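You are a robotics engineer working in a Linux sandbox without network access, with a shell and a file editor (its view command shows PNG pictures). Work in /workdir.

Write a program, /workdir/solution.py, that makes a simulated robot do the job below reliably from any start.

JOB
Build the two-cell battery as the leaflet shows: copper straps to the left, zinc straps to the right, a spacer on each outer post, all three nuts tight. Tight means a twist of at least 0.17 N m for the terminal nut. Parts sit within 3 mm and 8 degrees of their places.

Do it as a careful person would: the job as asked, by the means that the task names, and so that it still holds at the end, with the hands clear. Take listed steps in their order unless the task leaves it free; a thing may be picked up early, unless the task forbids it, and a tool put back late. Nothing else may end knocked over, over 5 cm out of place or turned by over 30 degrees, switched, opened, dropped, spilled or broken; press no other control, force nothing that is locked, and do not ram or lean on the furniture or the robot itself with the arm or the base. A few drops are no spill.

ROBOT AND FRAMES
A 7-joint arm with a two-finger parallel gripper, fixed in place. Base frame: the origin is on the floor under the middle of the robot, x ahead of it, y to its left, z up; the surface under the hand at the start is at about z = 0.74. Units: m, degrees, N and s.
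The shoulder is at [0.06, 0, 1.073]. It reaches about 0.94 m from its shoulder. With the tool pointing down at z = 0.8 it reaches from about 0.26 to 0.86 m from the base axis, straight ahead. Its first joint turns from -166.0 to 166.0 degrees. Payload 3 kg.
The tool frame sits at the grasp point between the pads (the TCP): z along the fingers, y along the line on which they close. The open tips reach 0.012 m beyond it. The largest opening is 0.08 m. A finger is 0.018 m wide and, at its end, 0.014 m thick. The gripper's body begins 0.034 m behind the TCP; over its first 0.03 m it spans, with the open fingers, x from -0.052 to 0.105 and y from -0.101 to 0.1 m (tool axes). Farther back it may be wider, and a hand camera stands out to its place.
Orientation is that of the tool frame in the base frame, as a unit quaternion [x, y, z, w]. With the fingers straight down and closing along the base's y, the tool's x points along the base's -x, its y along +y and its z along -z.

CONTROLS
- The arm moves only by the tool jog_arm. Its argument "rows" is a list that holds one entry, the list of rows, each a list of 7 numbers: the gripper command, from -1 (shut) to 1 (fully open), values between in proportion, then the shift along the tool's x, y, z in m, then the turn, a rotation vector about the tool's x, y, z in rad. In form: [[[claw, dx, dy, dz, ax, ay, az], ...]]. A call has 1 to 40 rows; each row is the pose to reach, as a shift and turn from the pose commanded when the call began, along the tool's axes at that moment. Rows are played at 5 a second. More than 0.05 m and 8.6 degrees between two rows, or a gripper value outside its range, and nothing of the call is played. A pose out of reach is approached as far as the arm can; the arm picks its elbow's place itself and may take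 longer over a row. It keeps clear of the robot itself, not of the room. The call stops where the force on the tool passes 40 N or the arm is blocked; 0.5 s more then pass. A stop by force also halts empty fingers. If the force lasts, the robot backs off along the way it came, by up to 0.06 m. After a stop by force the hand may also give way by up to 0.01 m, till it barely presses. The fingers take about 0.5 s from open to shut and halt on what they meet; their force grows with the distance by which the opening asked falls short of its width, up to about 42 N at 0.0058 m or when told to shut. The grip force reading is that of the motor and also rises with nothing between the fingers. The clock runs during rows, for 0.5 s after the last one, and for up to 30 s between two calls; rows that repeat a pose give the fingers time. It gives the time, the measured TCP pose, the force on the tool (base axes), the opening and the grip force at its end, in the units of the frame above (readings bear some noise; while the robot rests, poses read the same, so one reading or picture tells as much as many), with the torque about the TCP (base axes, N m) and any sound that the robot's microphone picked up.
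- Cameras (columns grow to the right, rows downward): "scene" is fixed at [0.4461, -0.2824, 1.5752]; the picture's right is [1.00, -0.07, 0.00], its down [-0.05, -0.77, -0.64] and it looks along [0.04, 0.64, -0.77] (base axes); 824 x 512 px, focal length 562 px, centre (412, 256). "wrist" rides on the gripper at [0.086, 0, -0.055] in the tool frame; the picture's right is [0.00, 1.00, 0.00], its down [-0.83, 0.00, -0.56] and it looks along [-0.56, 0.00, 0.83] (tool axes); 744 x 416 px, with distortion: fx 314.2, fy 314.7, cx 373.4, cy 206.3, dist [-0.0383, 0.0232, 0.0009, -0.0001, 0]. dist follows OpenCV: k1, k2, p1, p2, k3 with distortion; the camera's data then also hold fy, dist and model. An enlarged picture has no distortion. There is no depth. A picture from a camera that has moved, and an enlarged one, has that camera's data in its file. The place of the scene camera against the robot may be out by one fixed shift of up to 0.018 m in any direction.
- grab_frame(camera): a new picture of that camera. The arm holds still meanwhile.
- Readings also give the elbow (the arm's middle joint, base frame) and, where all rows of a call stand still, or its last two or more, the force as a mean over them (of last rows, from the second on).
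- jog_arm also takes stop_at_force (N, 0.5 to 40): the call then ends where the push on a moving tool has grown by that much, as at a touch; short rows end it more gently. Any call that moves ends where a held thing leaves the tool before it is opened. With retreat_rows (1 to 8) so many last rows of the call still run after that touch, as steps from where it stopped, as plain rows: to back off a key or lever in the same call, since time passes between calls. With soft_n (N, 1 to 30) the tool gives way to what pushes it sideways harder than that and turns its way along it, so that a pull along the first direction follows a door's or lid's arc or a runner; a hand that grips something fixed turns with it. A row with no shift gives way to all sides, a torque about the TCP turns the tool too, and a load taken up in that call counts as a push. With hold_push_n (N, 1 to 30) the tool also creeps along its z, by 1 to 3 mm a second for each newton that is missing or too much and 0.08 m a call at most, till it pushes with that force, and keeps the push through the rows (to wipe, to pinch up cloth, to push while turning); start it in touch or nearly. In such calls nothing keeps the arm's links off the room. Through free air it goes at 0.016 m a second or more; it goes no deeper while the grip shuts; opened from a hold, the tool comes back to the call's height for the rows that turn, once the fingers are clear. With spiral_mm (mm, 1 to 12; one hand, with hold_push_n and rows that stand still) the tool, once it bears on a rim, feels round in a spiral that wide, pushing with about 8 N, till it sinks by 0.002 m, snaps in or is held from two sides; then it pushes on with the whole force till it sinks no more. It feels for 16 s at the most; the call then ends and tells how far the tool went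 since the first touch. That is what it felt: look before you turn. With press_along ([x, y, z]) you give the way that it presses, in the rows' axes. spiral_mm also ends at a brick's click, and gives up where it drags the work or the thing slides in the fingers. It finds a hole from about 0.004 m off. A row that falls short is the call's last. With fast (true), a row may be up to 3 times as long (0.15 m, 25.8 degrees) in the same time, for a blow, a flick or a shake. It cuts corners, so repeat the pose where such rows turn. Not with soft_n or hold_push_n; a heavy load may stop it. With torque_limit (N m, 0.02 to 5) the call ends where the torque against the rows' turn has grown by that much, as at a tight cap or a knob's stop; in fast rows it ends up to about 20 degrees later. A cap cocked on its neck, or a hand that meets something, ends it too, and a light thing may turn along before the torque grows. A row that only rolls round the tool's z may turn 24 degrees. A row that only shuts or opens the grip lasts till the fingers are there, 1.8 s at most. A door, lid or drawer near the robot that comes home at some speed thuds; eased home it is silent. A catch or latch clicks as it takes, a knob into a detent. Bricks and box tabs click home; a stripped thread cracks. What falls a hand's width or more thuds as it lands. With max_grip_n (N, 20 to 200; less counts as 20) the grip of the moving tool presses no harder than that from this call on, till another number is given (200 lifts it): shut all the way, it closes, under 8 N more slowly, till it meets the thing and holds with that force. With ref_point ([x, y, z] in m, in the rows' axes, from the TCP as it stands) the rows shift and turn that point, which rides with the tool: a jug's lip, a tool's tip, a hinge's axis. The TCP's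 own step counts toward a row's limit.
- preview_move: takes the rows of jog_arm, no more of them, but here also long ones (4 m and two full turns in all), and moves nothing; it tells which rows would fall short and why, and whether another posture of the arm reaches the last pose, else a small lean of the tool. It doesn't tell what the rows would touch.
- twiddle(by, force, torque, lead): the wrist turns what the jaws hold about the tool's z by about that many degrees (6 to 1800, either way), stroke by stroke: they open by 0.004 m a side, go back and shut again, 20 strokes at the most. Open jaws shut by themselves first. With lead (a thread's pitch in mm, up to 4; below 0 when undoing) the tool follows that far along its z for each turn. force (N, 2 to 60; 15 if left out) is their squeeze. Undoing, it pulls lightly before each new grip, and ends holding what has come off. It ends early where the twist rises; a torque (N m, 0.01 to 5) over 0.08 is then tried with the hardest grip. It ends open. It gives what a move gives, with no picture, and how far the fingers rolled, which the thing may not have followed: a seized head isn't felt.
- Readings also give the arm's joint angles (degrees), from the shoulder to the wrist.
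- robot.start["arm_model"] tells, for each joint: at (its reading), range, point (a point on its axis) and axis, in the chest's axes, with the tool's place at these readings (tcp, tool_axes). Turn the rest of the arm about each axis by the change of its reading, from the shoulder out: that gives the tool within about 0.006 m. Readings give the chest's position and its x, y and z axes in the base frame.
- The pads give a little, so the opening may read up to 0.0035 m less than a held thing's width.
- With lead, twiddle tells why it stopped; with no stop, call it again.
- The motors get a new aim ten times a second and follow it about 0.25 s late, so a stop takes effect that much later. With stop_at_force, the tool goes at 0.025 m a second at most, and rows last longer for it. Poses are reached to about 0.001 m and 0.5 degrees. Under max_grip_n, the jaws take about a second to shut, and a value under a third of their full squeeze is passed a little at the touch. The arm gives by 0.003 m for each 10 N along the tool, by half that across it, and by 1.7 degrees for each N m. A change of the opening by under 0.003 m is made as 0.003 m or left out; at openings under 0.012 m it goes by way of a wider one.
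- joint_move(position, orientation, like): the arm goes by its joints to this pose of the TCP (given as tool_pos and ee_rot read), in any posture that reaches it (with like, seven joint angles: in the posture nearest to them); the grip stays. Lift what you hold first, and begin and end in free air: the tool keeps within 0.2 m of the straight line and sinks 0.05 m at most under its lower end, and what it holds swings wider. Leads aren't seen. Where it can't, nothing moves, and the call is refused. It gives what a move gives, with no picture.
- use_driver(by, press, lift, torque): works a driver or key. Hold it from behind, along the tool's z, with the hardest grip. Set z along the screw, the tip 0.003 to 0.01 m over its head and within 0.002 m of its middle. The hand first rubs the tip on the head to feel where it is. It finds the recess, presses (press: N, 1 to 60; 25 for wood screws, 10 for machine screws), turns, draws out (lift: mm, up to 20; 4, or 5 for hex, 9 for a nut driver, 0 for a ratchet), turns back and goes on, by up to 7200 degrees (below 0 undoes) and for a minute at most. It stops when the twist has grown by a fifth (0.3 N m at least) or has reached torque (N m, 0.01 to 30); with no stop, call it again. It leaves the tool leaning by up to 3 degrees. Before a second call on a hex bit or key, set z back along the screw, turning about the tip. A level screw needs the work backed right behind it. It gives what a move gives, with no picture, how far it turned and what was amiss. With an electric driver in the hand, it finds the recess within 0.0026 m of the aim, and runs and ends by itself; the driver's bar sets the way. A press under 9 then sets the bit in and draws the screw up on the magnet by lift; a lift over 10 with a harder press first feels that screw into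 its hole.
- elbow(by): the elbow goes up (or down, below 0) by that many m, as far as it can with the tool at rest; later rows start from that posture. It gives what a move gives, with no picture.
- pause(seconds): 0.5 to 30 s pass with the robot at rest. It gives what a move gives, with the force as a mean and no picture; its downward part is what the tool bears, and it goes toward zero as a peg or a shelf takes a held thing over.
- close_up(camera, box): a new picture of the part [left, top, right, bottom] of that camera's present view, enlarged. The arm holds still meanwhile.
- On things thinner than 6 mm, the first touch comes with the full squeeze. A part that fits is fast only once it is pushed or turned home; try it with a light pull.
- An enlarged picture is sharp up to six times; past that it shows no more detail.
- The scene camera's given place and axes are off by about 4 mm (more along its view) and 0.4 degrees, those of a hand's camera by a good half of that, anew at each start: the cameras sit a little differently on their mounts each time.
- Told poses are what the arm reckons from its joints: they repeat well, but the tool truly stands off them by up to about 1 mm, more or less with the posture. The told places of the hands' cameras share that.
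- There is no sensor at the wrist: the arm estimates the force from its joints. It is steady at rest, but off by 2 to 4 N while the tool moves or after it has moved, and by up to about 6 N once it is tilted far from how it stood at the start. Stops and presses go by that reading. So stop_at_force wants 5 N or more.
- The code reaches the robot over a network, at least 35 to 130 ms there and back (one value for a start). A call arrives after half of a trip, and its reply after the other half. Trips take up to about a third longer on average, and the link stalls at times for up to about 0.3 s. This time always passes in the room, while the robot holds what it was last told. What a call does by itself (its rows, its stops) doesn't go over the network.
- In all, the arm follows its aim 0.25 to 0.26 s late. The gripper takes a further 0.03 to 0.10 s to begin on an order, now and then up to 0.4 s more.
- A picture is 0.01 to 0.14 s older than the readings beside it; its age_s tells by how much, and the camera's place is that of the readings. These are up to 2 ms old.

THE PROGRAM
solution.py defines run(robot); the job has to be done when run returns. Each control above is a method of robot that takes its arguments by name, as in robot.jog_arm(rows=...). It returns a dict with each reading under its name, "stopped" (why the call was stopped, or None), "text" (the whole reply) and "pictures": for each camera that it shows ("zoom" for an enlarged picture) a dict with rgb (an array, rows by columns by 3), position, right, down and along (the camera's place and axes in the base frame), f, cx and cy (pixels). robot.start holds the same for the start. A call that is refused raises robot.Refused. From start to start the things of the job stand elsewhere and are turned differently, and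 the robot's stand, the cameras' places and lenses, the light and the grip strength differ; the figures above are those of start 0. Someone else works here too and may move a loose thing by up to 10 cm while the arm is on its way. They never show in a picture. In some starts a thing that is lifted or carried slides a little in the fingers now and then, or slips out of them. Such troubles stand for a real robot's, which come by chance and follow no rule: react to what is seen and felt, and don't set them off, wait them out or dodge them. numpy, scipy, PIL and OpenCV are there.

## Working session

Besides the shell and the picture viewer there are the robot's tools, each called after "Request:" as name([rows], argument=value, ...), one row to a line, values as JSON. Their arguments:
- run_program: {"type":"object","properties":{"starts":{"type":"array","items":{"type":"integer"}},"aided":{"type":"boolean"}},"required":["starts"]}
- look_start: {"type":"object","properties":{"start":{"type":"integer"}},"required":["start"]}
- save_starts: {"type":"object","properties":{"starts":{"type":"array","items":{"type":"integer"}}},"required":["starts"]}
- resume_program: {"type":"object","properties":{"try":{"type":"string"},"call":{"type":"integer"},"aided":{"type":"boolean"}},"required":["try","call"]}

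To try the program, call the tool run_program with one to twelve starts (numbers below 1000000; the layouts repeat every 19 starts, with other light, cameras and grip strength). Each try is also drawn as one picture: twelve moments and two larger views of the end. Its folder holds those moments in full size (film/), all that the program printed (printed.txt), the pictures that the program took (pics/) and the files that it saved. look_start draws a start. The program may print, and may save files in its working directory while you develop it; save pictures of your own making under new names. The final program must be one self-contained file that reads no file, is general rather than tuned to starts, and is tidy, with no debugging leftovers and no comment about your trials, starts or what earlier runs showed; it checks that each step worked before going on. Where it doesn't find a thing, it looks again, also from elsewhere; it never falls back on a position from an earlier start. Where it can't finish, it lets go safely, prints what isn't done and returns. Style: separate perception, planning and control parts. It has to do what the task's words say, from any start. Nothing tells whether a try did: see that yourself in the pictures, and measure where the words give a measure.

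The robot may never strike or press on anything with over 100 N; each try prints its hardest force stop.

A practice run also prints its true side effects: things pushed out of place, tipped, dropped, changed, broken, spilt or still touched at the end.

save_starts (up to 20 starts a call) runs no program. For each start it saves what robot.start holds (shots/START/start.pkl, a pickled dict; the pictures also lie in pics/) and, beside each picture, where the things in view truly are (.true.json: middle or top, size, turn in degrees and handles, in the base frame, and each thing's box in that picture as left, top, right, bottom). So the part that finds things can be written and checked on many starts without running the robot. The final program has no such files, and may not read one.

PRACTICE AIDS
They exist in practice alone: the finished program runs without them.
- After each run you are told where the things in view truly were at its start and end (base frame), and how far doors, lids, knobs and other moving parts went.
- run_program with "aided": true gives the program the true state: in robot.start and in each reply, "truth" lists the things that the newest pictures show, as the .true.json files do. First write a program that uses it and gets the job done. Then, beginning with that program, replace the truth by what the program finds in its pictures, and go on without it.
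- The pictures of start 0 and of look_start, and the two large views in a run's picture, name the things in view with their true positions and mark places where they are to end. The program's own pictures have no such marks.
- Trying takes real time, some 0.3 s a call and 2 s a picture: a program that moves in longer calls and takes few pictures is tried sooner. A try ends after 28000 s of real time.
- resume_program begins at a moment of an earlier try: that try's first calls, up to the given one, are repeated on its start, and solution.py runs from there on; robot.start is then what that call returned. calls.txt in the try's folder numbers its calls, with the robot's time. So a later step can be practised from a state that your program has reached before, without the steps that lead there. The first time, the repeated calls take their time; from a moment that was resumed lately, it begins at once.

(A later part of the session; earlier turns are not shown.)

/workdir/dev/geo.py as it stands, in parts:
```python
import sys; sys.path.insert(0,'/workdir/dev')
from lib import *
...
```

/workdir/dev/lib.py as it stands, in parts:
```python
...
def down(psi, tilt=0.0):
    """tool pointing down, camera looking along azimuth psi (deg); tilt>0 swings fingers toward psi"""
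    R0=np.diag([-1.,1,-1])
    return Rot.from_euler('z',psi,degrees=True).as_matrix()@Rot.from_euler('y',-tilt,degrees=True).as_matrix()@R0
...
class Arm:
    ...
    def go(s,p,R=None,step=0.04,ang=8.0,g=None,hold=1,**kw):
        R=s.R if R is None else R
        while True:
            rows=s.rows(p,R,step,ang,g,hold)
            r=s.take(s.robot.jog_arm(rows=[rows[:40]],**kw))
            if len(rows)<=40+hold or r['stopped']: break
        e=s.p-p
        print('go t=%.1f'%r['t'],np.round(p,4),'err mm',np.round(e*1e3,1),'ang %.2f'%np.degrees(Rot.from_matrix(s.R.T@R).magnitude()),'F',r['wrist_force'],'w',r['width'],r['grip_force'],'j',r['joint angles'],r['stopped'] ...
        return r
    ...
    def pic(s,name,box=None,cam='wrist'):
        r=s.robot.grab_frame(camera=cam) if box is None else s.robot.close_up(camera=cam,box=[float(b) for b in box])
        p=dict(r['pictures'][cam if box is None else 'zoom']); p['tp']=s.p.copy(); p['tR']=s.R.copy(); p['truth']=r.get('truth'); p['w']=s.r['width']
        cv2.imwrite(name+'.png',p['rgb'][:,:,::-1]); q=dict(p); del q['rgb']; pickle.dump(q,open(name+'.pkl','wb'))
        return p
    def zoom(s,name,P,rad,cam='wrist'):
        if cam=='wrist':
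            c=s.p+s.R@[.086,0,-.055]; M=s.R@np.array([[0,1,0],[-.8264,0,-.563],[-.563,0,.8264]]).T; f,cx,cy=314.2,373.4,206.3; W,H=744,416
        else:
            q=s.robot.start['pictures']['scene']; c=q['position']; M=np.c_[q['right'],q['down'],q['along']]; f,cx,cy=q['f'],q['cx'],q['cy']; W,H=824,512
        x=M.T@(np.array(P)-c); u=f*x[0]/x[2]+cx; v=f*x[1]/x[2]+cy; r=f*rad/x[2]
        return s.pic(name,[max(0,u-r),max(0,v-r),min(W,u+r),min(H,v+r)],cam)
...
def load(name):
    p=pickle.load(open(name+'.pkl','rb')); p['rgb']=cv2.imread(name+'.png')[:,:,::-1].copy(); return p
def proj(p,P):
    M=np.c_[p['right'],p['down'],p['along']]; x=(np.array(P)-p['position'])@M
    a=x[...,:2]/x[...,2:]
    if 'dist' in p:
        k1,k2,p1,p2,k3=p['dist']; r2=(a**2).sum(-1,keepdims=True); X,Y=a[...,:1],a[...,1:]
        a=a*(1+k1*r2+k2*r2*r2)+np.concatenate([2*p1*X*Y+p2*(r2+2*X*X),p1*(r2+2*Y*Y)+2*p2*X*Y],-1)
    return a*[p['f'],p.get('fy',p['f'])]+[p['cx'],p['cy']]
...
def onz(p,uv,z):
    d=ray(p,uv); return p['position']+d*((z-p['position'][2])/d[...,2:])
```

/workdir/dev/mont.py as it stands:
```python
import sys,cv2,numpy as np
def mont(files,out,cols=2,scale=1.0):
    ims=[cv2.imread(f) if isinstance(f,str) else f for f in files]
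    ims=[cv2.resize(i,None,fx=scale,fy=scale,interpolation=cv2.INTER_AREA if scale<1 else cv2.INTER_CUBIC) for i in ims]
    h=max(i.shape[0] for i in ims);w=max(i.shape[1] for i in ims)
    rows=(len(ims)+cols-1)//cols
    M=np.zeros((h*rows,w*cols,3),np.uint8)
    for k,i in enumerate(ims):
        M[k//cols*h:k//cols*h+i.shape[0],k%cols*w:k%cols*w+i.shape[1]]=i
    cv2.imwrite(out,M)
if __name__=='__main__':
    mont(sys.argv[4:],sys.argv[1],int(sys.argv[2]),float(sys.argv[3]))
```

Request:
resume_program(try="007_start0", call=234, aided=true)

```text
start 0: the program ran to its end; ended at 460 s after 34 calls; force stops 0; side effects: cell nut is still touched; picture: runs/008_start0/film.png
truly, at the start (base frame, m): battery jar middle [0.373, 0.368, 0.769], turned 110.0 degrees; copper sleeve middle [0.436, 0.468, 0.785], turned -138.0 degrees; porous pot middle [0.671, 0.38, 0.781], turned -132.0 degrees; zinc rod middle [0.751, 0.125, 0.797], turned -58.0 degrees; spacer washer middle [0.511, 0.155, 0.758], turned -46.0 degrees; battery jar middle [0.354, 0.496, 0.769], turned -52.0 degrees; copper sleeve middle [0.387, 0.617, 0.785], turned 36.0 degrees; porous pot middle [0.56, 0.009, 0.781], turned 111.0 degrees; zinc rod middle [0.795, 0.153, 0.797], turned -58.0 degrees; spacer washer middle [0.545, 0.119, 0.758], turned -46.0 degrees; terminal nut middle [0.451, 0.307, 0.747], turned 159.0 degrees; terminal nut middle [0.329, 0.309, 0.747], turned 9.0 degrees; terminal nut middle [0.503, 0.24, 0.747], turned 42.0 degrees; parts board middle [0.476, 0.191, 0.748], turned -46.0 degrees
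truly, at the end (base frame, m): battery jar middle [0.529, 0.345, 0.781], turned 23.0 degrees; copper sleeve middle [0.517, 0.357, 0.801], turned -45.0 degrees; porous pot middle [0.532, 0.343, 0.797], turned 136.0 degrees; zinc rod middle [0.56, 0.328, 0.812], turned -24.0 degrees; battery jar middle [0.599, 0.275, 0.781], turned -147.0 degrees; copper sleeve middle [0.587, 0.287, 0.801], turned -45.0 degrees; porous pot middle [0.601, 0.274, 0.797], turned 28.0 degrees; zinc rod middle [0.798, 0.13, 0.767], turned -70.0 degrees; spacer washer middle [0.635, 0.24, 0.844], turned -53.0 degrees; terminal nut middle [0.564, 0.31, 0.857], turned 158.0 degrees; terminal nut middle [0.329, 0.309, 0.747], turned 9.0 degrees; terminal nut middle [0.503, 0.24, 0.747], turned 42.0 degrees; parts board middle [0.476, 0.191, 0.748], turned -46.0 degrees; rod block middle [0.772, 0.14, 0.76], turned -57.0 degrees; leaflet middle [0.721, 0.584, 0.873], turned -59.0 degrees
```

```bash
cd /workdir/runs/008_start0; cut -c1-220 log.txt
```

```text
{'stopped': None, 't': 424.6, 'moment': [-0.08, -0.01, -0.06], 'width': 0.0343, 'grip_force': 0.0} psi 84.5
{'stopped': None, 't': 425.6, 'moment': [-0.09, -0.02, -0.05], 'width': 0.0221, 'grip_force': 41.9} psi 84.5
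{'stopped': None, 't': 426.9, 'moment': [-0.12, -0.09, 0.33], 'width': 0.0221, 'grip_force': 41.7} psi 83.0
[(164.0, [0.85, 0.864])]
{'stopped': None, 't': 428.4, 'moment': [-0.03, -0.08, 0.35], 'width': 0.0221, 'grip_force': 41.9} psi 81.0
{'stopped': None, 't': 429.8, 'moment': [-0.01, -0.12, 0.35], 'width': 0.0221, 'grip_force': 42.0} psi 78.9
{'stopped': None, 't': 431.2, 'moment': [-0.11, 0.09, 0.37], 'width': 0.0221, 'grip_force': 42.6} psi 77.0
[(158.0, [0.85, 0.864])]
{'stopped': None, 't': 432.7, 'moment': [-0.18, -0.12, 0.35], 'width': 0.0221, 'grip_force': 42.2} psi 75.3
{'stopped': None, 't': 434.2, 'moment': [-0.04, 0.07, 0.32], 'width': 0.0221, 'grip_force': 41.5} psi 73.1
{'stopped': None, 't': 435.6, 'moment': [-0.19, -0.1, 0.4], 'width': 0.0221, 'grip_force': 42.0} psi 71.2
[(158.0, [0.85, 0.864])]
{'stopped': None, 't': 437.1, 'moment': [-0.33, -0.13, 0.39], 'width': 0.0221, 'grip_force': 42.0} psi 69.2
{'stopped': None, 't': 438.5, 'moment': [-0.05, -0.05, 0.33], 'width': 0.0221, 'grip_force': 41.6} psi 66.7
{'stopped': None, 't': 439.9, 'moment': [-0.09, -0.07, 0.23], 'width': 0.0221, 'grip_force': 42.0} psi 65.0
[(158.0, [0.85, 0.864])]
{'stopped': None, 't': 441.4, 'moment': [-0.15, -0.02, 0.11], 'width': 0.0218, 'grip_force': 42.0} psi 57.1
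{'stopped': None, 't': 442.7, 'moment': [-0.08, 0.15, 0.2], 'width': 0.0216, 'grip_force': 41.9} psi 49.2
{'stopped': None, 't': 444.1, 'moment': [-0.09, 0.13, 0.2], 'width': 0.0216, 'grip_force': 41.7} psi 41.1
[(158.0, [0.85, 0.864])]
{'stopped': None, 't': 445.6, 'moment': [-0.03, -0.11, 0.43], 'width': 0.0218, 'grip_force': 42.1} psi 33.4
{'stopped': None, 't': 447.0, 'moment': [-0.11, -0.15, 0.33], 'width': 0.0221, 'grip_force': 42.3} psi 25.0
{'stopped': None, 't': 448.4, 'moment': [-0.09, -0.09, 0.06], 'width': 0.0218, 'grip_force': 41.8} psi 16.9
[(158.0, [0.85, 0.864])]
{'stopped': None, 't': 449.9, 'moment': [-0.2, -0.07, 0.31], 'width': 0.0216, 'grip_force': 41.5} psi 9.3
{'stopped': None, 't': 451.3, 'moment': [-0.05, -0.02, 0.26], 'width': 0.0216, 'grip_force': 42.2} psi 0.9
{'stopped': None, 't': 452.6, 'moment': [-0.12, -0.08, 0.06], 'width': 0.0216, 'grip_force': 41.5} psi -7.2
[(158.0, [0.85, 0.864])]
{'stopped': None, 't': 454.1, 'moment': [0.03, -0.1, 0.3], 'width': 0.0218, 'grip_force': 42.0} psi -14.7
{'stopped': None, 't': 455.5, 'moment': [-0.29, 0.02, 0.17], 'width': 0.0221, 'grip_force': 41.5} psi -23.1
{'stopped': None, 't': 456.9, 'moment': [-0.21, -0.06, 0.18], 'width': 0.0218, 'grip_force': 42.1} psi -31.1
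[(158.0, [0.85, 0.864])]
{'stopped': None, 't': 458.4, 'moment': [-0.16, -0.11, 0.24], 'width': 0.0216, 'grip_force': 41.7} psi -38.9
{'stopped': None, 't': 459.8, 'moment': [0.04, -0.19, 0.11], 'width': 0.0216, 'grip_force': 41.9} psi -47.1
```

```bash
cd /workdir
cat > /tmp/t1.py <<'E'
import sys; sys.path.insert(0,'/workdir/dev')
from lib import *
from mont import mont
import json
ims=[]
for s in [0,4,5,7,12,13,14,18]:
    st=pickle.load(open(f'/workdir/shots/{s}/start.pkl','rb')); p=st['pictures']['scene']
    T=json.load(open(f'/workdir/shots/{s}/pics/000_scene.true.json'))['things']
    W=[t for t in T if t['name']=='spacer washer']; c=np.array(W[0]['centre']); a=np.radians(-45 if s!=7 else -135)
    u=np.array([np.cos(a),np.sin(a),0]); v=np.array([-u[1],u[0],0])
    X,Y=np.meshgrid(np.arange(-.7,.5,.0025),np.arange(.7,-.3,-.0025))
    P=c*[1,1,0]+X[...,None]*u+Y[...,None]*v+[0,0,.74]
    uv=proj(p,P).astype(np.float32); im=cv2.remap(p['rgb'][:,:,::-1],uv[...,0],uv[...,1],1)
    for g in range(0,480,40): im[:,g]=im[:,g]//2+100; im[g%400]=im[g%400]//2+100
    o=(np.array([.06,0,0])-c); cv2.circle(im,(int((o@u+.7)/.0025),int((.7-o@v)/.0025)),int(.8/.0025),(0,0,255),1)
    cv2.putText(im,str(s),(5,20),0,.7,(0,255,255),2)
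    ims.append(im)
mont(ims,'/tmp/a.png',4)
E
python3 /tmp/t1.py
```

```text
(no output)
```

View /tmp/a.png

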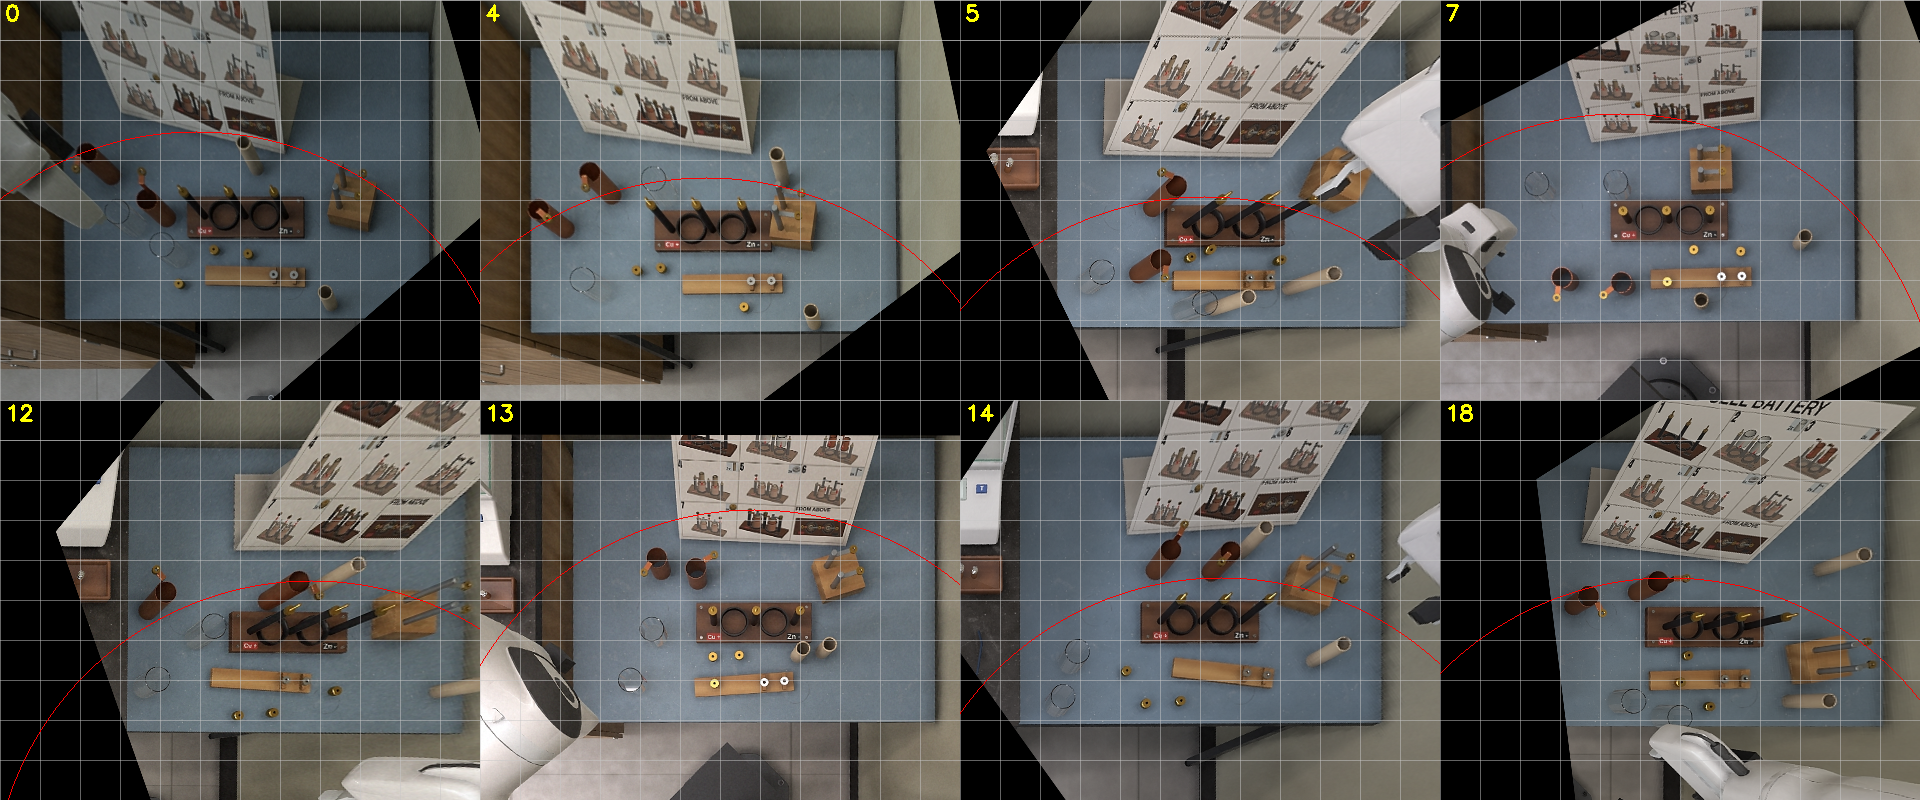

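```bash
cd /workdir
cat > solution.py <<'E'
import sys,time; sys.path.insert(0,'/workdir/dev')
from lib import *
def D(a): return np.array([np.cos(np.radians(a)),np.sin(np.radians(a)),0])
Z=np.array([0,0,1.])
def table(pics):
    X,Y=np.meshgrid(np.arange(-1.3,1.4,.005),np.arange(-1.3,1.3,.005)); P=np.dstack([X,Y,0*X+.74]); M=np.zeros(X.shape,np.uint8)
    for p in pics:
        f=cv2.GaussianBlur(p['rgb'].astype(np.float32),(0,0),1.5); m=((f[...,2]-f[...,0])/(f[...,2]+f[...,0]+30)>.075).astype(np.uint8)
        q={k:v for k,v in p.items() if k!='dist'}
        uv=proj(q,P).astype(np.float32); M|=cv2.remap(m,uv[...,0],uv[...,1],0)*(((P-p['position'])@p['along'])>.05)
    M=cv2.morphologyEx(M,cv2.MORPH_OPEN,np.ones((7,7)))
    n,l,st,ce=cv2.connectedComponentsWithStats(M); k=1+st[1:,4].argmax()
    c,(w,h),ang=cv2.minAreaRect(P[l==k][:,:2].astype(np.float32))
    az=np.degrees(np.arctan2(c[1],c[0]-.06)); k=np.round((az-ang)/90)
    if k%2: w,h=h,w
    return np.array([*c,0]),ang+90*k,w,h
def run(robot):
    sys.stdout=open('log.txt','w',buffering=1); print(time.time())
    a=Arm(robot); pics=list(robot.start['pictures'].values())
    c,ang,dep,wid=table(pics); print(c,ang,dep,wid)
    az=np.degrees(np.arctan2(c[1],c[0]-.06))
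    a.go([.06,0,1.25]+D(az)*.42,down(az,-8)); pics.append(a.pic('over',[0,0,744,416]))
    c,ang,dep,wid=table(pics); print(c,ang,dep,wid,time.time())
    F=c-D(ang)*dep/2; T={}
    for k,(s,f) in enumerate([(-.24,.08),(0,.08),(.24,.08),(.24,.27),(0,.27),(-.24,.27)]):
        P=F+D(ang)*f+D(ang-90)*s; r=np.hypot(P[0]-.06,P[1]); P=[.06,0,0]+(P-[.06,0,0])*min(1,.66/r)
        a.go(P+Z*1.02,down(ang,-20)); p=a.pic(f'sv{k}',[0,0,744,416])
        T.update({(t['name'],tuple(t['centre'])):t for t in p['truth']})
    print(time.time())
    B=F+D(ang)*.25
    p=load('sv1'); f=p['rgb'].astype(float); red=cv2.GaussianBlur(((f[...,0]>2.2*f[...,1])&(f[...,2]>.85*f[...,1])&(f[...,0]>60)).astype(np.float32),(0,0),4); v,u=np.unravel_index(red.argmax(),red.shape)
    B=onz(p,(u,v),.752)+D(ang-90)*.098+D(ang)*.035; B[2]=0; print(B)
    for k,d in enumerate((-90,0,90)):
        a.go(B+Z*.97,down(ang+d)); a.pic(f'cal{k}',[0,0,744,416]); a.zoom(f'calz{k}',B+Z*.80,.07)
    seen=set()
    for (n,cc),t in sorted(T.items(),key=lambda kv:-np.arctan2(kv[0][1][1],kv[0][1][0])):
        if n not in('battery jar','copper sleeve','porous pot','zinc rod','spacer washer','terminal nut'): continue
        if n in seen and not t['tilt']: continue
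        seen.add(n); P=np.array(cc); top=t['foot_top_z'][1]; az=np.degrees(np.arctan2(P[1],P[0]-.06)); r=np.hypot(P[0]-.06,P[1])
        Q=np.array([.06,0,max(.92,top+.09)])+D(az)*min(r,.77)
        a.go(Q,down(az)); a.zoom('p_%s_%d'%(n.split()[-1],t['tilt']),P,max(t['size'])*.6+.01)
    print(time.time())
E
```

```text
(no output)
```

Request:
run_program(starts=[1,5,7,9,12,14], aided=true)

```text
start 1: the program ran to its end; ended at 44 s after 37 calls; force stops 0; side effects: none; picture: runs/009_start1/film.png
truly, at the start (base frame, m): battery jar middle [0.1, 0.586, 0.769], turned 120.0 degrees; copper sleeve middle [0.342, 0.305, 0.785], turned -64.0 degrees; porous pot middle [0.713, 0.453, 0.781], turned -43.0 degrees; zinc rod middle [0.644, 0.3, 0.797], turned -72.0 degrees; spacer washer middle [0.433, 0.32, 0.758], turned -45.0 degrees; battery jar middle [0.244, 0.568, 0.769], turned 87.0 degrees; copper sleeve middle [0.544, 0.534, 0.785], turned -54.0 degrees; porous pot middle [0.52, 0.22, 0.781], turned 17.0 degrees; zinc rod middle [0.693, 0.316, 0.797], turned -72.0 degrees; spacer washer middle [0.469, 0.285, 0.758], turned -45.0 degrees; terminal nut middle [0.355, 0.502, 0.747], turned -53.0 degrees; terminal nut middle [0.38, 0.444, 0.747], turned 144.0 degrees; terminal nut middle [0.416, 0.385, 0.749], turned 28.0 degrees; parts board middle [0.398, 0.356, 0.748], turned -45.0 degrees; rod block middle [0.668, 0.309, 0.76], turned -72.0 degrees
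truly, at the end (base frame, m): battery jar middle [0.1, 0.586, 0.769], turned 120.0 degrees; copper sleeve middle [0.342, 0.305, 0.785], turned -64.0 degrees; porous pot middle [0.713, 0.453, 0.781], turned -43.0 degrees; zinc rod middle [0.644, 0.3, 0.797], turned -72.0 degrees; spacer washer middle [0.433, 0.32, 0.758], turned -45.0 degrees; battery jar middle [0.244, 0.568, 0.769], turned 87.0 degrees; copper sleeve middle [0.544, 0.534, 0.785], turned -54.0 degrees; porous pot middle [0.52, 0.22, 0.781], turned 17.0 degrees; zinc rod middle [0.693, 0.316, 0.797], turned -72.0 degrees; spacer washer middle [0.469, 0.285, 0.758], turned -45.0 degrees; terminal nut middle [0.355, 0.502, 0.747], turned -53.0 degrees; terminal nut middle [0.38, 0.444, 0.747], turned 144.0 degrees; terminal nut middle [0.416, 0.385, 0.749], turned 28.0 degrees; rod block middle [0.668, 0.309, 0.76], turned -72.0 degrees; parts board middle [0.398, 0.356, 0.748], turned -45.0 degrees; leaflet middle [0.776, 0.625, 0.873], turned -43.0 degrees
truly, parts that move: lab balance tare button slides from 0 (shut) to 2 (open) mm: -0 at the start, -0 to -0 on the way, -0 at the end

start 5: the program ran to its end; ended at 41 s after 37 calls; force stops 0; side effects: none; picture: runs/009_start5/film.png
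truly, at the start (base frame, m): battery jar middle [0.383, 0.406, 0.769], turned -56.0 degrees; copper sleeve middle [0.358, 0.541, 0.785], turned 39.0 degrees; porous pot middle [0.609, 0.26, 0.781], turned 28.0 degrees; zinc rod middle [0.829, 0.367, 0.797], turned -70.0 degrees; spacer washer middle [0.54, 0.356, 0.758], turned -45.0 degrees; battery jar middle [0.266, 0.625, 0.769], turned 1.0 degrees; copper sleeve middle [0.507, 0.661, 0.785], turned -65.0 degrees; porous pot middle [0.439, 0.357, 0.781], turned -75.0 degrees; zinc rod middle [0.878, 0.385, 0.797], turned -70.0 degrees; spacer washer middle [0.575, 0.32, 0.758], turned -45.0 degrees; terminal nut middle [0.482, 0.492, 0.747], turned -136.0 degrees; terminal nut middle [0.528, 0.472, 0.75], turned -173.0 degrees; terminal nut middle [0.633, 0.329, 0.747], turned 175.0 degrees
truly, at the end (base frame, m): battery jar middle [0.383, 0.406, 0.769], turned -56.0 degrees; copper sleeve middle [0.358, 0.541, 0.785], turned 39.0 degrees; porous pot middle [0.609, 0.26, 0.781], turned 28.0 degrees; zinc rod middle [0.829, 0.367, 0.797], turned -70.0 degrees; spacer washer middle [0.54, 0.356, 0.758], turned -45.0 degrees; battery jar middle [0.266, 0.625, 0.769], turned 1.0 degrees; copper sleeve middle [0.507, 0.661, 0.785], turned -65.0 degrees; porous pot middle [0.439, 0.357, 0.781], turned -75.0 degrees; zinc rod middle [0.878, 0.385, 0.797], turned -70.0 degrees; spacer washer middle [0.575, 0.32, 0.758], turned -45.0 degrees; terminal nut middle [0.482, 0.492, 0.747], turned -136.0 degrees; terminal nut middle [0.528, 0.472, 0.75], turned -173.0 degrees; terminal nut middle [0.633, 0.329, 0.747], turned 175.0 degrees; rod block middle [0.853, 0.377, 0.76], turned -70.0 degrees; parts board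 middle [0.504, 0.391, 0.748], turned -45.0 degrees; leaflet middle [0.732, 0.742, 0.873], turned -46.0 degrees

start 7: the program ran to its end; ended at 40 s after 35 calls; force stops 0; side effects: none; picture: runs/009_start7/film.png
truly, at the start (base frame, m): battery jar middle [0.489, -0.427, 0.769], turned -1.0 degrees; copper sleeve middle [0.312, -0.25, 0.785], turned -96.0 degrees; porous pot middle [0.076, -0.645, 0.781], turned 122.0 degrees; zinc rod middle [0.335, -0.597, 0.797], turned -133.0 degrees; spacer washer middle [0.155, -0.448, 0.758], turned -134.0 degrees; battery jar middle [0.62, -0.293, 0.769], turned 81.0 degrees; copper sleeve middle [0.408, -0.163, 0.785], turned -53.0 degrees; porous pot middle [0.146, -0.369, 0.781], turned 146.0 degrees; zinc rod middle [0.372, -0.633, 0.797], turned -133.0 degrees; spacer washer middle [0.12, -0.484, 0.758], turned -134.0 degrees; terminal nut middle [0.241, -0.346, 0.755], turned -168.0 degrees; terminal nut middle [0.251, -0.449, 0.747], turned -92.0 degrees; terminal nut middle [0.166, -0.527, 0.747], turned 18.0 degrees; safety spectacles middle [0.68, 0.111, 0.924], turned -145.0 degrees; 20 g calibration weight middle [0.764, -0.057, 0.916], turned -135.0 degrees; weight tray middle [0.778, -0.042, 0.907], turned -135.0 degrees
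truly, at the end (base frame, m): battery jar middle [0.489, -0.427, 0.769], turned -1.0 degrees; copper sleeve middle [0.312, -0.25, 0.785], turned -96.0 degrees; porous pot middle [0.076, -0.645, 0.781], turned 122.0 degrees; zinc rod middle [0.335, -0.597, 0.797], turned -133.0 degrees; spacer washer middle [0.155, -0.448, 0.758], turned -134.0 degrees; battery jar middle [0.62, -0.293, 0.769], turned 81.0 degrees; copper sleeve middle [0.408, -0.163, 0.785], turned -53.0 degrees; porous pot middle [0.146, -0.369, 0.781], turned 146.0 degrees; zinc rod middle [0.372, -0.633, 0.797], turned -133.0 degrees; spacer washer middle [0.12, -0.484, 0.758], turned -134.0 degrees; terminal nut middle [0.241, -0.346, 0.755], turned -168.0 degrees; terminal nut middle [0.251, -0.449, 0.747], turned -92.0 degrees; terminal nut middle [0.166, -0.527, 0.747], turned 18.0 degrees; parts board middle [0.19, -0.412, 0.748], turned -134.0 degrees; rod block middle [0.354, -0.614, 0.76], turned -133.0 degrees
truly, parts that move: lab balance tare button slides from 0 (shut) to 2 (open) mm: -0 at the start, -0 to -0 on the way, -0 at the end

start 9: the program ran to its end; ended at 40 s after 35 calls; force stops 0; side effects: none; picture: runs/009_start9/film.png
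truly, at the start (base frame, m): battery jar middle [0.503, 0.553, 0.769], turned -166.0 degrees; copper sleeve middle [0.586, 0.475, 0.785], turned -58.0 degrees; porous pot middle [0.641, 0.228, 0.781], turned -177.0 degrees; zinc rod middle [0.779, 0.255, 0.797], turned -45.0 degrees; spacer washer middle [0.551, 0.197, 0.758], turned -43.0 degrees; battery jar middle [0.198, 0.487, 0.769], turned -159.0 degrees; copper sleeve middle [0.305, 0.615, 0.785], turned -57.0 degrees; porous pot middle [0.653, 0.394, 0.781], turned 144.0 degrees; zinc rod middle [0.816, 0.292, 0.797], turned -45.0 degrees; spacer washer middle [0.588, 0.163, 0.758], turned -43.0 degrees; terminal nut middle [0.462, 0.337, 0.751], turned 134.0 degrees; terminal nut middle [0.475, 0.266, 0.755], turned -43.0 degrees; terminal nut middle [0.417, 0.237, 0.747], turned -37.0 degrees; parts board middle [0.514, 0.231, 0.748], turned -43.0 degrees
truly, at the end (base frame, m): battery jar middle [0.503, 0.553, 0.769], turned -166.0 degrees; copper sleeve middle [0.586, 0.475, 0.785], turned -58.0 degrees; porous pot middle [0.641, 0.228, 0.781], turned -177.0 degrees; zinc rod middle [0.779, 0.255, 0.797], turned -45.0 degrees; spacer washer middle [0.551, 0.197, 0.758], turned -43.0 degrees; battery jar middle [0.198, 0.487, 0.769], turned -159.0 degrees; copper sleeve middle [0.305, 0.615, 0.785], turned -57.0 degrees; porous pot middle [0.653, 0.394, 0.781], turned 144.0 degrees; zinc rod middle [0.816, 0.292, 0.797], turned -45.0 degrees; spacer washer middle [0.588, 0.163, 0.758], turned -43.0 degrees; terminal nut middle [0.462, 0.337, 0.751], turned 134.0 degrees; terminal nut middle [0.475, 0.266, 0.755], turned -43.0 degrees; terminal nut middle [0.417, 0.237, 0.747], turned -37.0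 degrees; parts board middle [0.514, 0.231, 0.748], turned -43.0 degrees; rod block middle [0.797, 0.274, 0.76], turned -45.0 degrees; leaflet middle [0.847, 0.506, 0.873], turned -52.0 degrees
truly, parts that move: lab balance tare button slides from 0 (shut) to 2 (open) mm: -0 at the start, -0 to -0 on the way, -0 at the end

start 12: the program ran to its end; ended at 38 s after 35 calls; force stops 0; side effects: none; picture: runs/009_start12/film.png
truly, at the start (base frame, m): battery jar middle [0.143, 0.679, 0.769], turned -14.0 degrees; copper sleeve middle [0.516, 0.597, 0.785], turned 74.0 degrees; porous pot middle [0.666, 0.146, 0.781], turned -56.0 degrees; zinc rod middle [0.693, 0.336, 0.797], turned -46.0 degrees; spacer washer middle [0.395, 0.446, 0.758], turned -48.0 degrees; battery jar middle [0.322, 0.675, 0.769], turned -176.0 degrees; copper sleeve middle [0.287, 0.826, 0.785], turned -93.0 degrees; porous pot middle [0.627, 0.551, 0.781], turned 159.0 degrees; zinc rod middle [0.731, 0.372, 0.797], turned -46.0 degrees; spacer washer middle [0.428, 0.409, 0.758], turned -48.0 degrees; terminal nut middle [0.255, 0.463, 0.747], turned -81.0 degrees; terminal nut middle [0.322, 0.407, 0.747], turned -126.0 degrees; terminal nut middle [0.473, 0.334, 0.747], turned -176.0 degrees
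truly, at the end (base frame, m): battery jar middle [0.143, 0.679, 0.769], turned -14.0 degrees; copper sleeve middle [0.516, 0.597, 0.785], turned 74.0 degrees; porous pot middle [0.666, 0.146, 0.781], turned -56.0 degrees; zinc rod middle [0.693, 0.336, 0.797], turned -46.0 degrees; spacer washer middle [0.395, 0.446, 0.758], turned -48.0 degrees; battery jar middle [0.322, 0.675, 0.769], turned -176.0 degrees; copper sleeve middle [0.287, 0.826, 0.785], turned -93.0 degrees; porous pot middle [0.627, 0.551, 0.781], turned 159.0 degrees; zinc rod middle [0.731, 0.372, 0.797], turned -46.0 degrees; spacer washer middle [0.428, 0.409, 0.758], turned -48.0 degrees; terminal nut middle [0.255, 0.463, 0.747], turned -81.0 degrees; terminal nut middle [0.322, 0.407, 0.747], turned -126.0 degrees; terminal nut middle [0.473, 0.334, 0.747], turned -176.0 degrees; rod block middle [0.711, 0.355, 0.76], turned -46.0 degrees; leaflet middle [0.763, 0.684, 0.873], turned -44.0 degrees; parts board middle [0.362, 0.484, 0.748], turned -48.0 degrees
truly, parts that move: lab balance tare button slides from 0 (shut) to 2 (open) mm: -0 at the start, -0 to -0 on the way, -0 at the end

start 14: the program ran to its end; ended at 42 s after 35 calls; force stops 0; side effects: none; picture: runs/009_start14/film.png
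truly, at the start (base frame, m): battery jar middle [0.198, 0.681, 0.769], turned -39.0 degrees; copper sleeve middle [0.529, 0.698, 0.785], turned -160.0 degrees; porous pot middle [0.694, 0.571, 0.781], turned -80.0 degrees; zinc rod middle [0.711, 0.382, 0.797], turned -62.0 degrees; spacer washer middle [0.477, 0.352, 0.758], turned -52.0 degrees; battery jar middle [0.098, 0.63, 0.769], turned 84.0 degrees; copper sleeve middle [0.592, 0.589, 0.785], turned 2.0 degrees; porous pot middle [0.63, 0.253, 0.781], turned -127.0 degrees; zinc rod middle [0.757, 0.407, 0.797], turned -62.0 degrees; spacer washer middle [0.508, 0.313, 0.758], turned -52.0 degrees; terminal nut middle [0.277, 0.566, 0.747], turned 95.0 degrees; terminal nut middle [0.254, 0.474, 0.747], turned -130.0 degrees; terminal nut middle [0.319, 0.418, 0.747], turned -160.0 degrees; parts board middle [0.446, 0.391, 0.748], turned -52.0 degrees
truly, at the end (base frame, m): battery jar middle [0.198, 0.681, 0.769], turned -39.0 degrees; copper sleeve middle [0.529, 0.698, 0.785], turned -160.0 degrees; porous pot middle [0.694, 0.571, 0.781], turned -80.0 degrees; zinc rod middle [0.711, 0.382, 0.797], turned -62.0 degrees; spacer washer middle [0.477, 0.352, 0.758], turned -52.0 degrees; battery jar middle [0.098, 0.63, 0.769], turned 84.0 degrees; copper sleeve middle [0.592, 0.589, 0.785], turned 2.0 degrees; porous pot middle [0.63, 0.253, 0.781], turned -127.0 degrees; zinc rod middle [0.757, 0.407, 0.797], turned -62.0 degrees; spacer washer middle [0.508, 0.313, 0.758], turned -52.0 degrees; terminal nut middle [0.277, 0.566, 0.747], turned 95.0 degrees; terminal nut middle [0.254, 0.474, 0.747], turned -130.0 degrees; terminal nut middle [0.319, 0.418, 0.747], turned -160.0 degrees;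 rod block middle [0.734, 0.395, 0.76], turned -62.0 degrees; parts board middle [0.446, 0.391, 0.748], turned -52.0 degrees; leaflet middle [0.744, 0.736, 0.873], turned -42.0 degrees
```

```bash
cd /workdir/runs; for d in 009* 01*; do echo $d; grep -v '^go' $d/log.txt; done
```

```text
009_start1
1798221654.7692738
[0.58500004 0.50999999 0.        ] 45.00000762939453 0.7141779065132141 0.862670361995697
[0.5675     0.52750003 0.        ] 45.0 0.7141778469085693 0.9121677875518799 1798221661.5462554
1798221697.3938215
[0.496418   0.44885722 0.        ]
1798221766.6833925
009_start12
1798221654.7683332
[0.31302491 0.66446435 0.        ] 44.4212760925293 0.4456688165664673 0.4298132658004761
[0.40561289 0.75582629 0.        ] 44.341453552246094 0.706491231918335 0.4305751919746399 1798221663.3337853
1798221698.5662646
[0.49739554 0.51650517 0.        ]
1798221757.8035867
009_start14
1798221699.194823
[0.58249998 0.59750003 0.        ] 45.00000762939453 0.7212489247322083 0.898025631904602
[0.57419509 0.60217381 0.        ] 45.264034271240234 0.7225446701049805 0.9180885553359985 1798221704.579563
1798221738.4630566
[0.49824008 0.52279767 0.        ]
1798221799.3011458
009_start5
1798221655.352573
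[0.46944845 0.75736606 0.        ] 50.527557373046875 0.7199386358261108 0.29492276906967163
[0.45538872 0.76873136 0.        ] 52.253204345703125 0.7269557118415833 0.31310105323791504 1798221663.187454
1798221698.2067015
[0.61420936 0.49730076 0.        ]
1798221764.2155614
009_start7
1798221700.3621147
[ 0.55913812 -0.39225167  0.        ] -44.144901275634766 0.7015407681465149 0.5162360072135925
[ 0.42412326 -0.53913605  0.        ] -44.575592041015625 0.7316521406173706 0.9172233939170837 1798221706.4505973
1798221737.580807
[ 0.34025965 -0.46257946  0.        ]
1798221798.2707603
009_start9
1798221655.3846714
[0.66249996 0.42249992 0.        ] 45.00000762939453 0.7000357508659363 0.8273147940635681
[0.63374996 0.45375001 0.        ] 45.0 0.7106423377990723 0.9121677875518799 1798221662.6882641
1798221699.1992667
[0.56519795 0.37534374 0.        ]
1798221761.6850634
01*grep: 01*/log.txt: No such file or directory
```

```bash
cd /workdir/runs; python3 ../dev/mont.py /tmp/a.png 3 0.85 009_start1/{over,sv0,sv1,sv4}.png 009_start7/{sv0,sv1,sv4}.png 009_start9/{sv1,sv3}.png 009_start14/{sv0,sv4,cal0}.png; python3 - <<'E'
import pickle;p=pickle.load(open('009_start1/sv0.pkl','rb'));print({k:v for k,v in p.items() if k in('f','cx','cy','dist')})
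p=pickle.load(open('009_start1/sv4.pkl','rb'));print([t for t in p['truth'] if t['name']=='leaflet'])
E
python3 - <<'E'
import sys,glob,cv2; sys.path.insert(0,'/workdir/dev')
from mont import mont
ims=[]
for s in (1,5,7,9,12,14):
    for n in ('jar','sleeve','pot','rod','washer','nut'):
        f=sorted(glob.glob(f'009_start{s}/p_{n}_*.png'))
        ims.append(cv2.imread(f[-1])[:,140:604] if f else 0*ims[-1])
mont(ims,'/tmp/b.png',6,.62)
E
```

```text
{'f': 311.4, 'cx': 373.0, 'cy': 207.0}
[{'name': 'leaflet', 'centre': [0.776, 0.625, 0.873], 'size': [0.42, 0.193, 0.265], 'yaw': -43.0, 'tilt': 0, 'foot_top_z': [0.74, 1.005]}]
```

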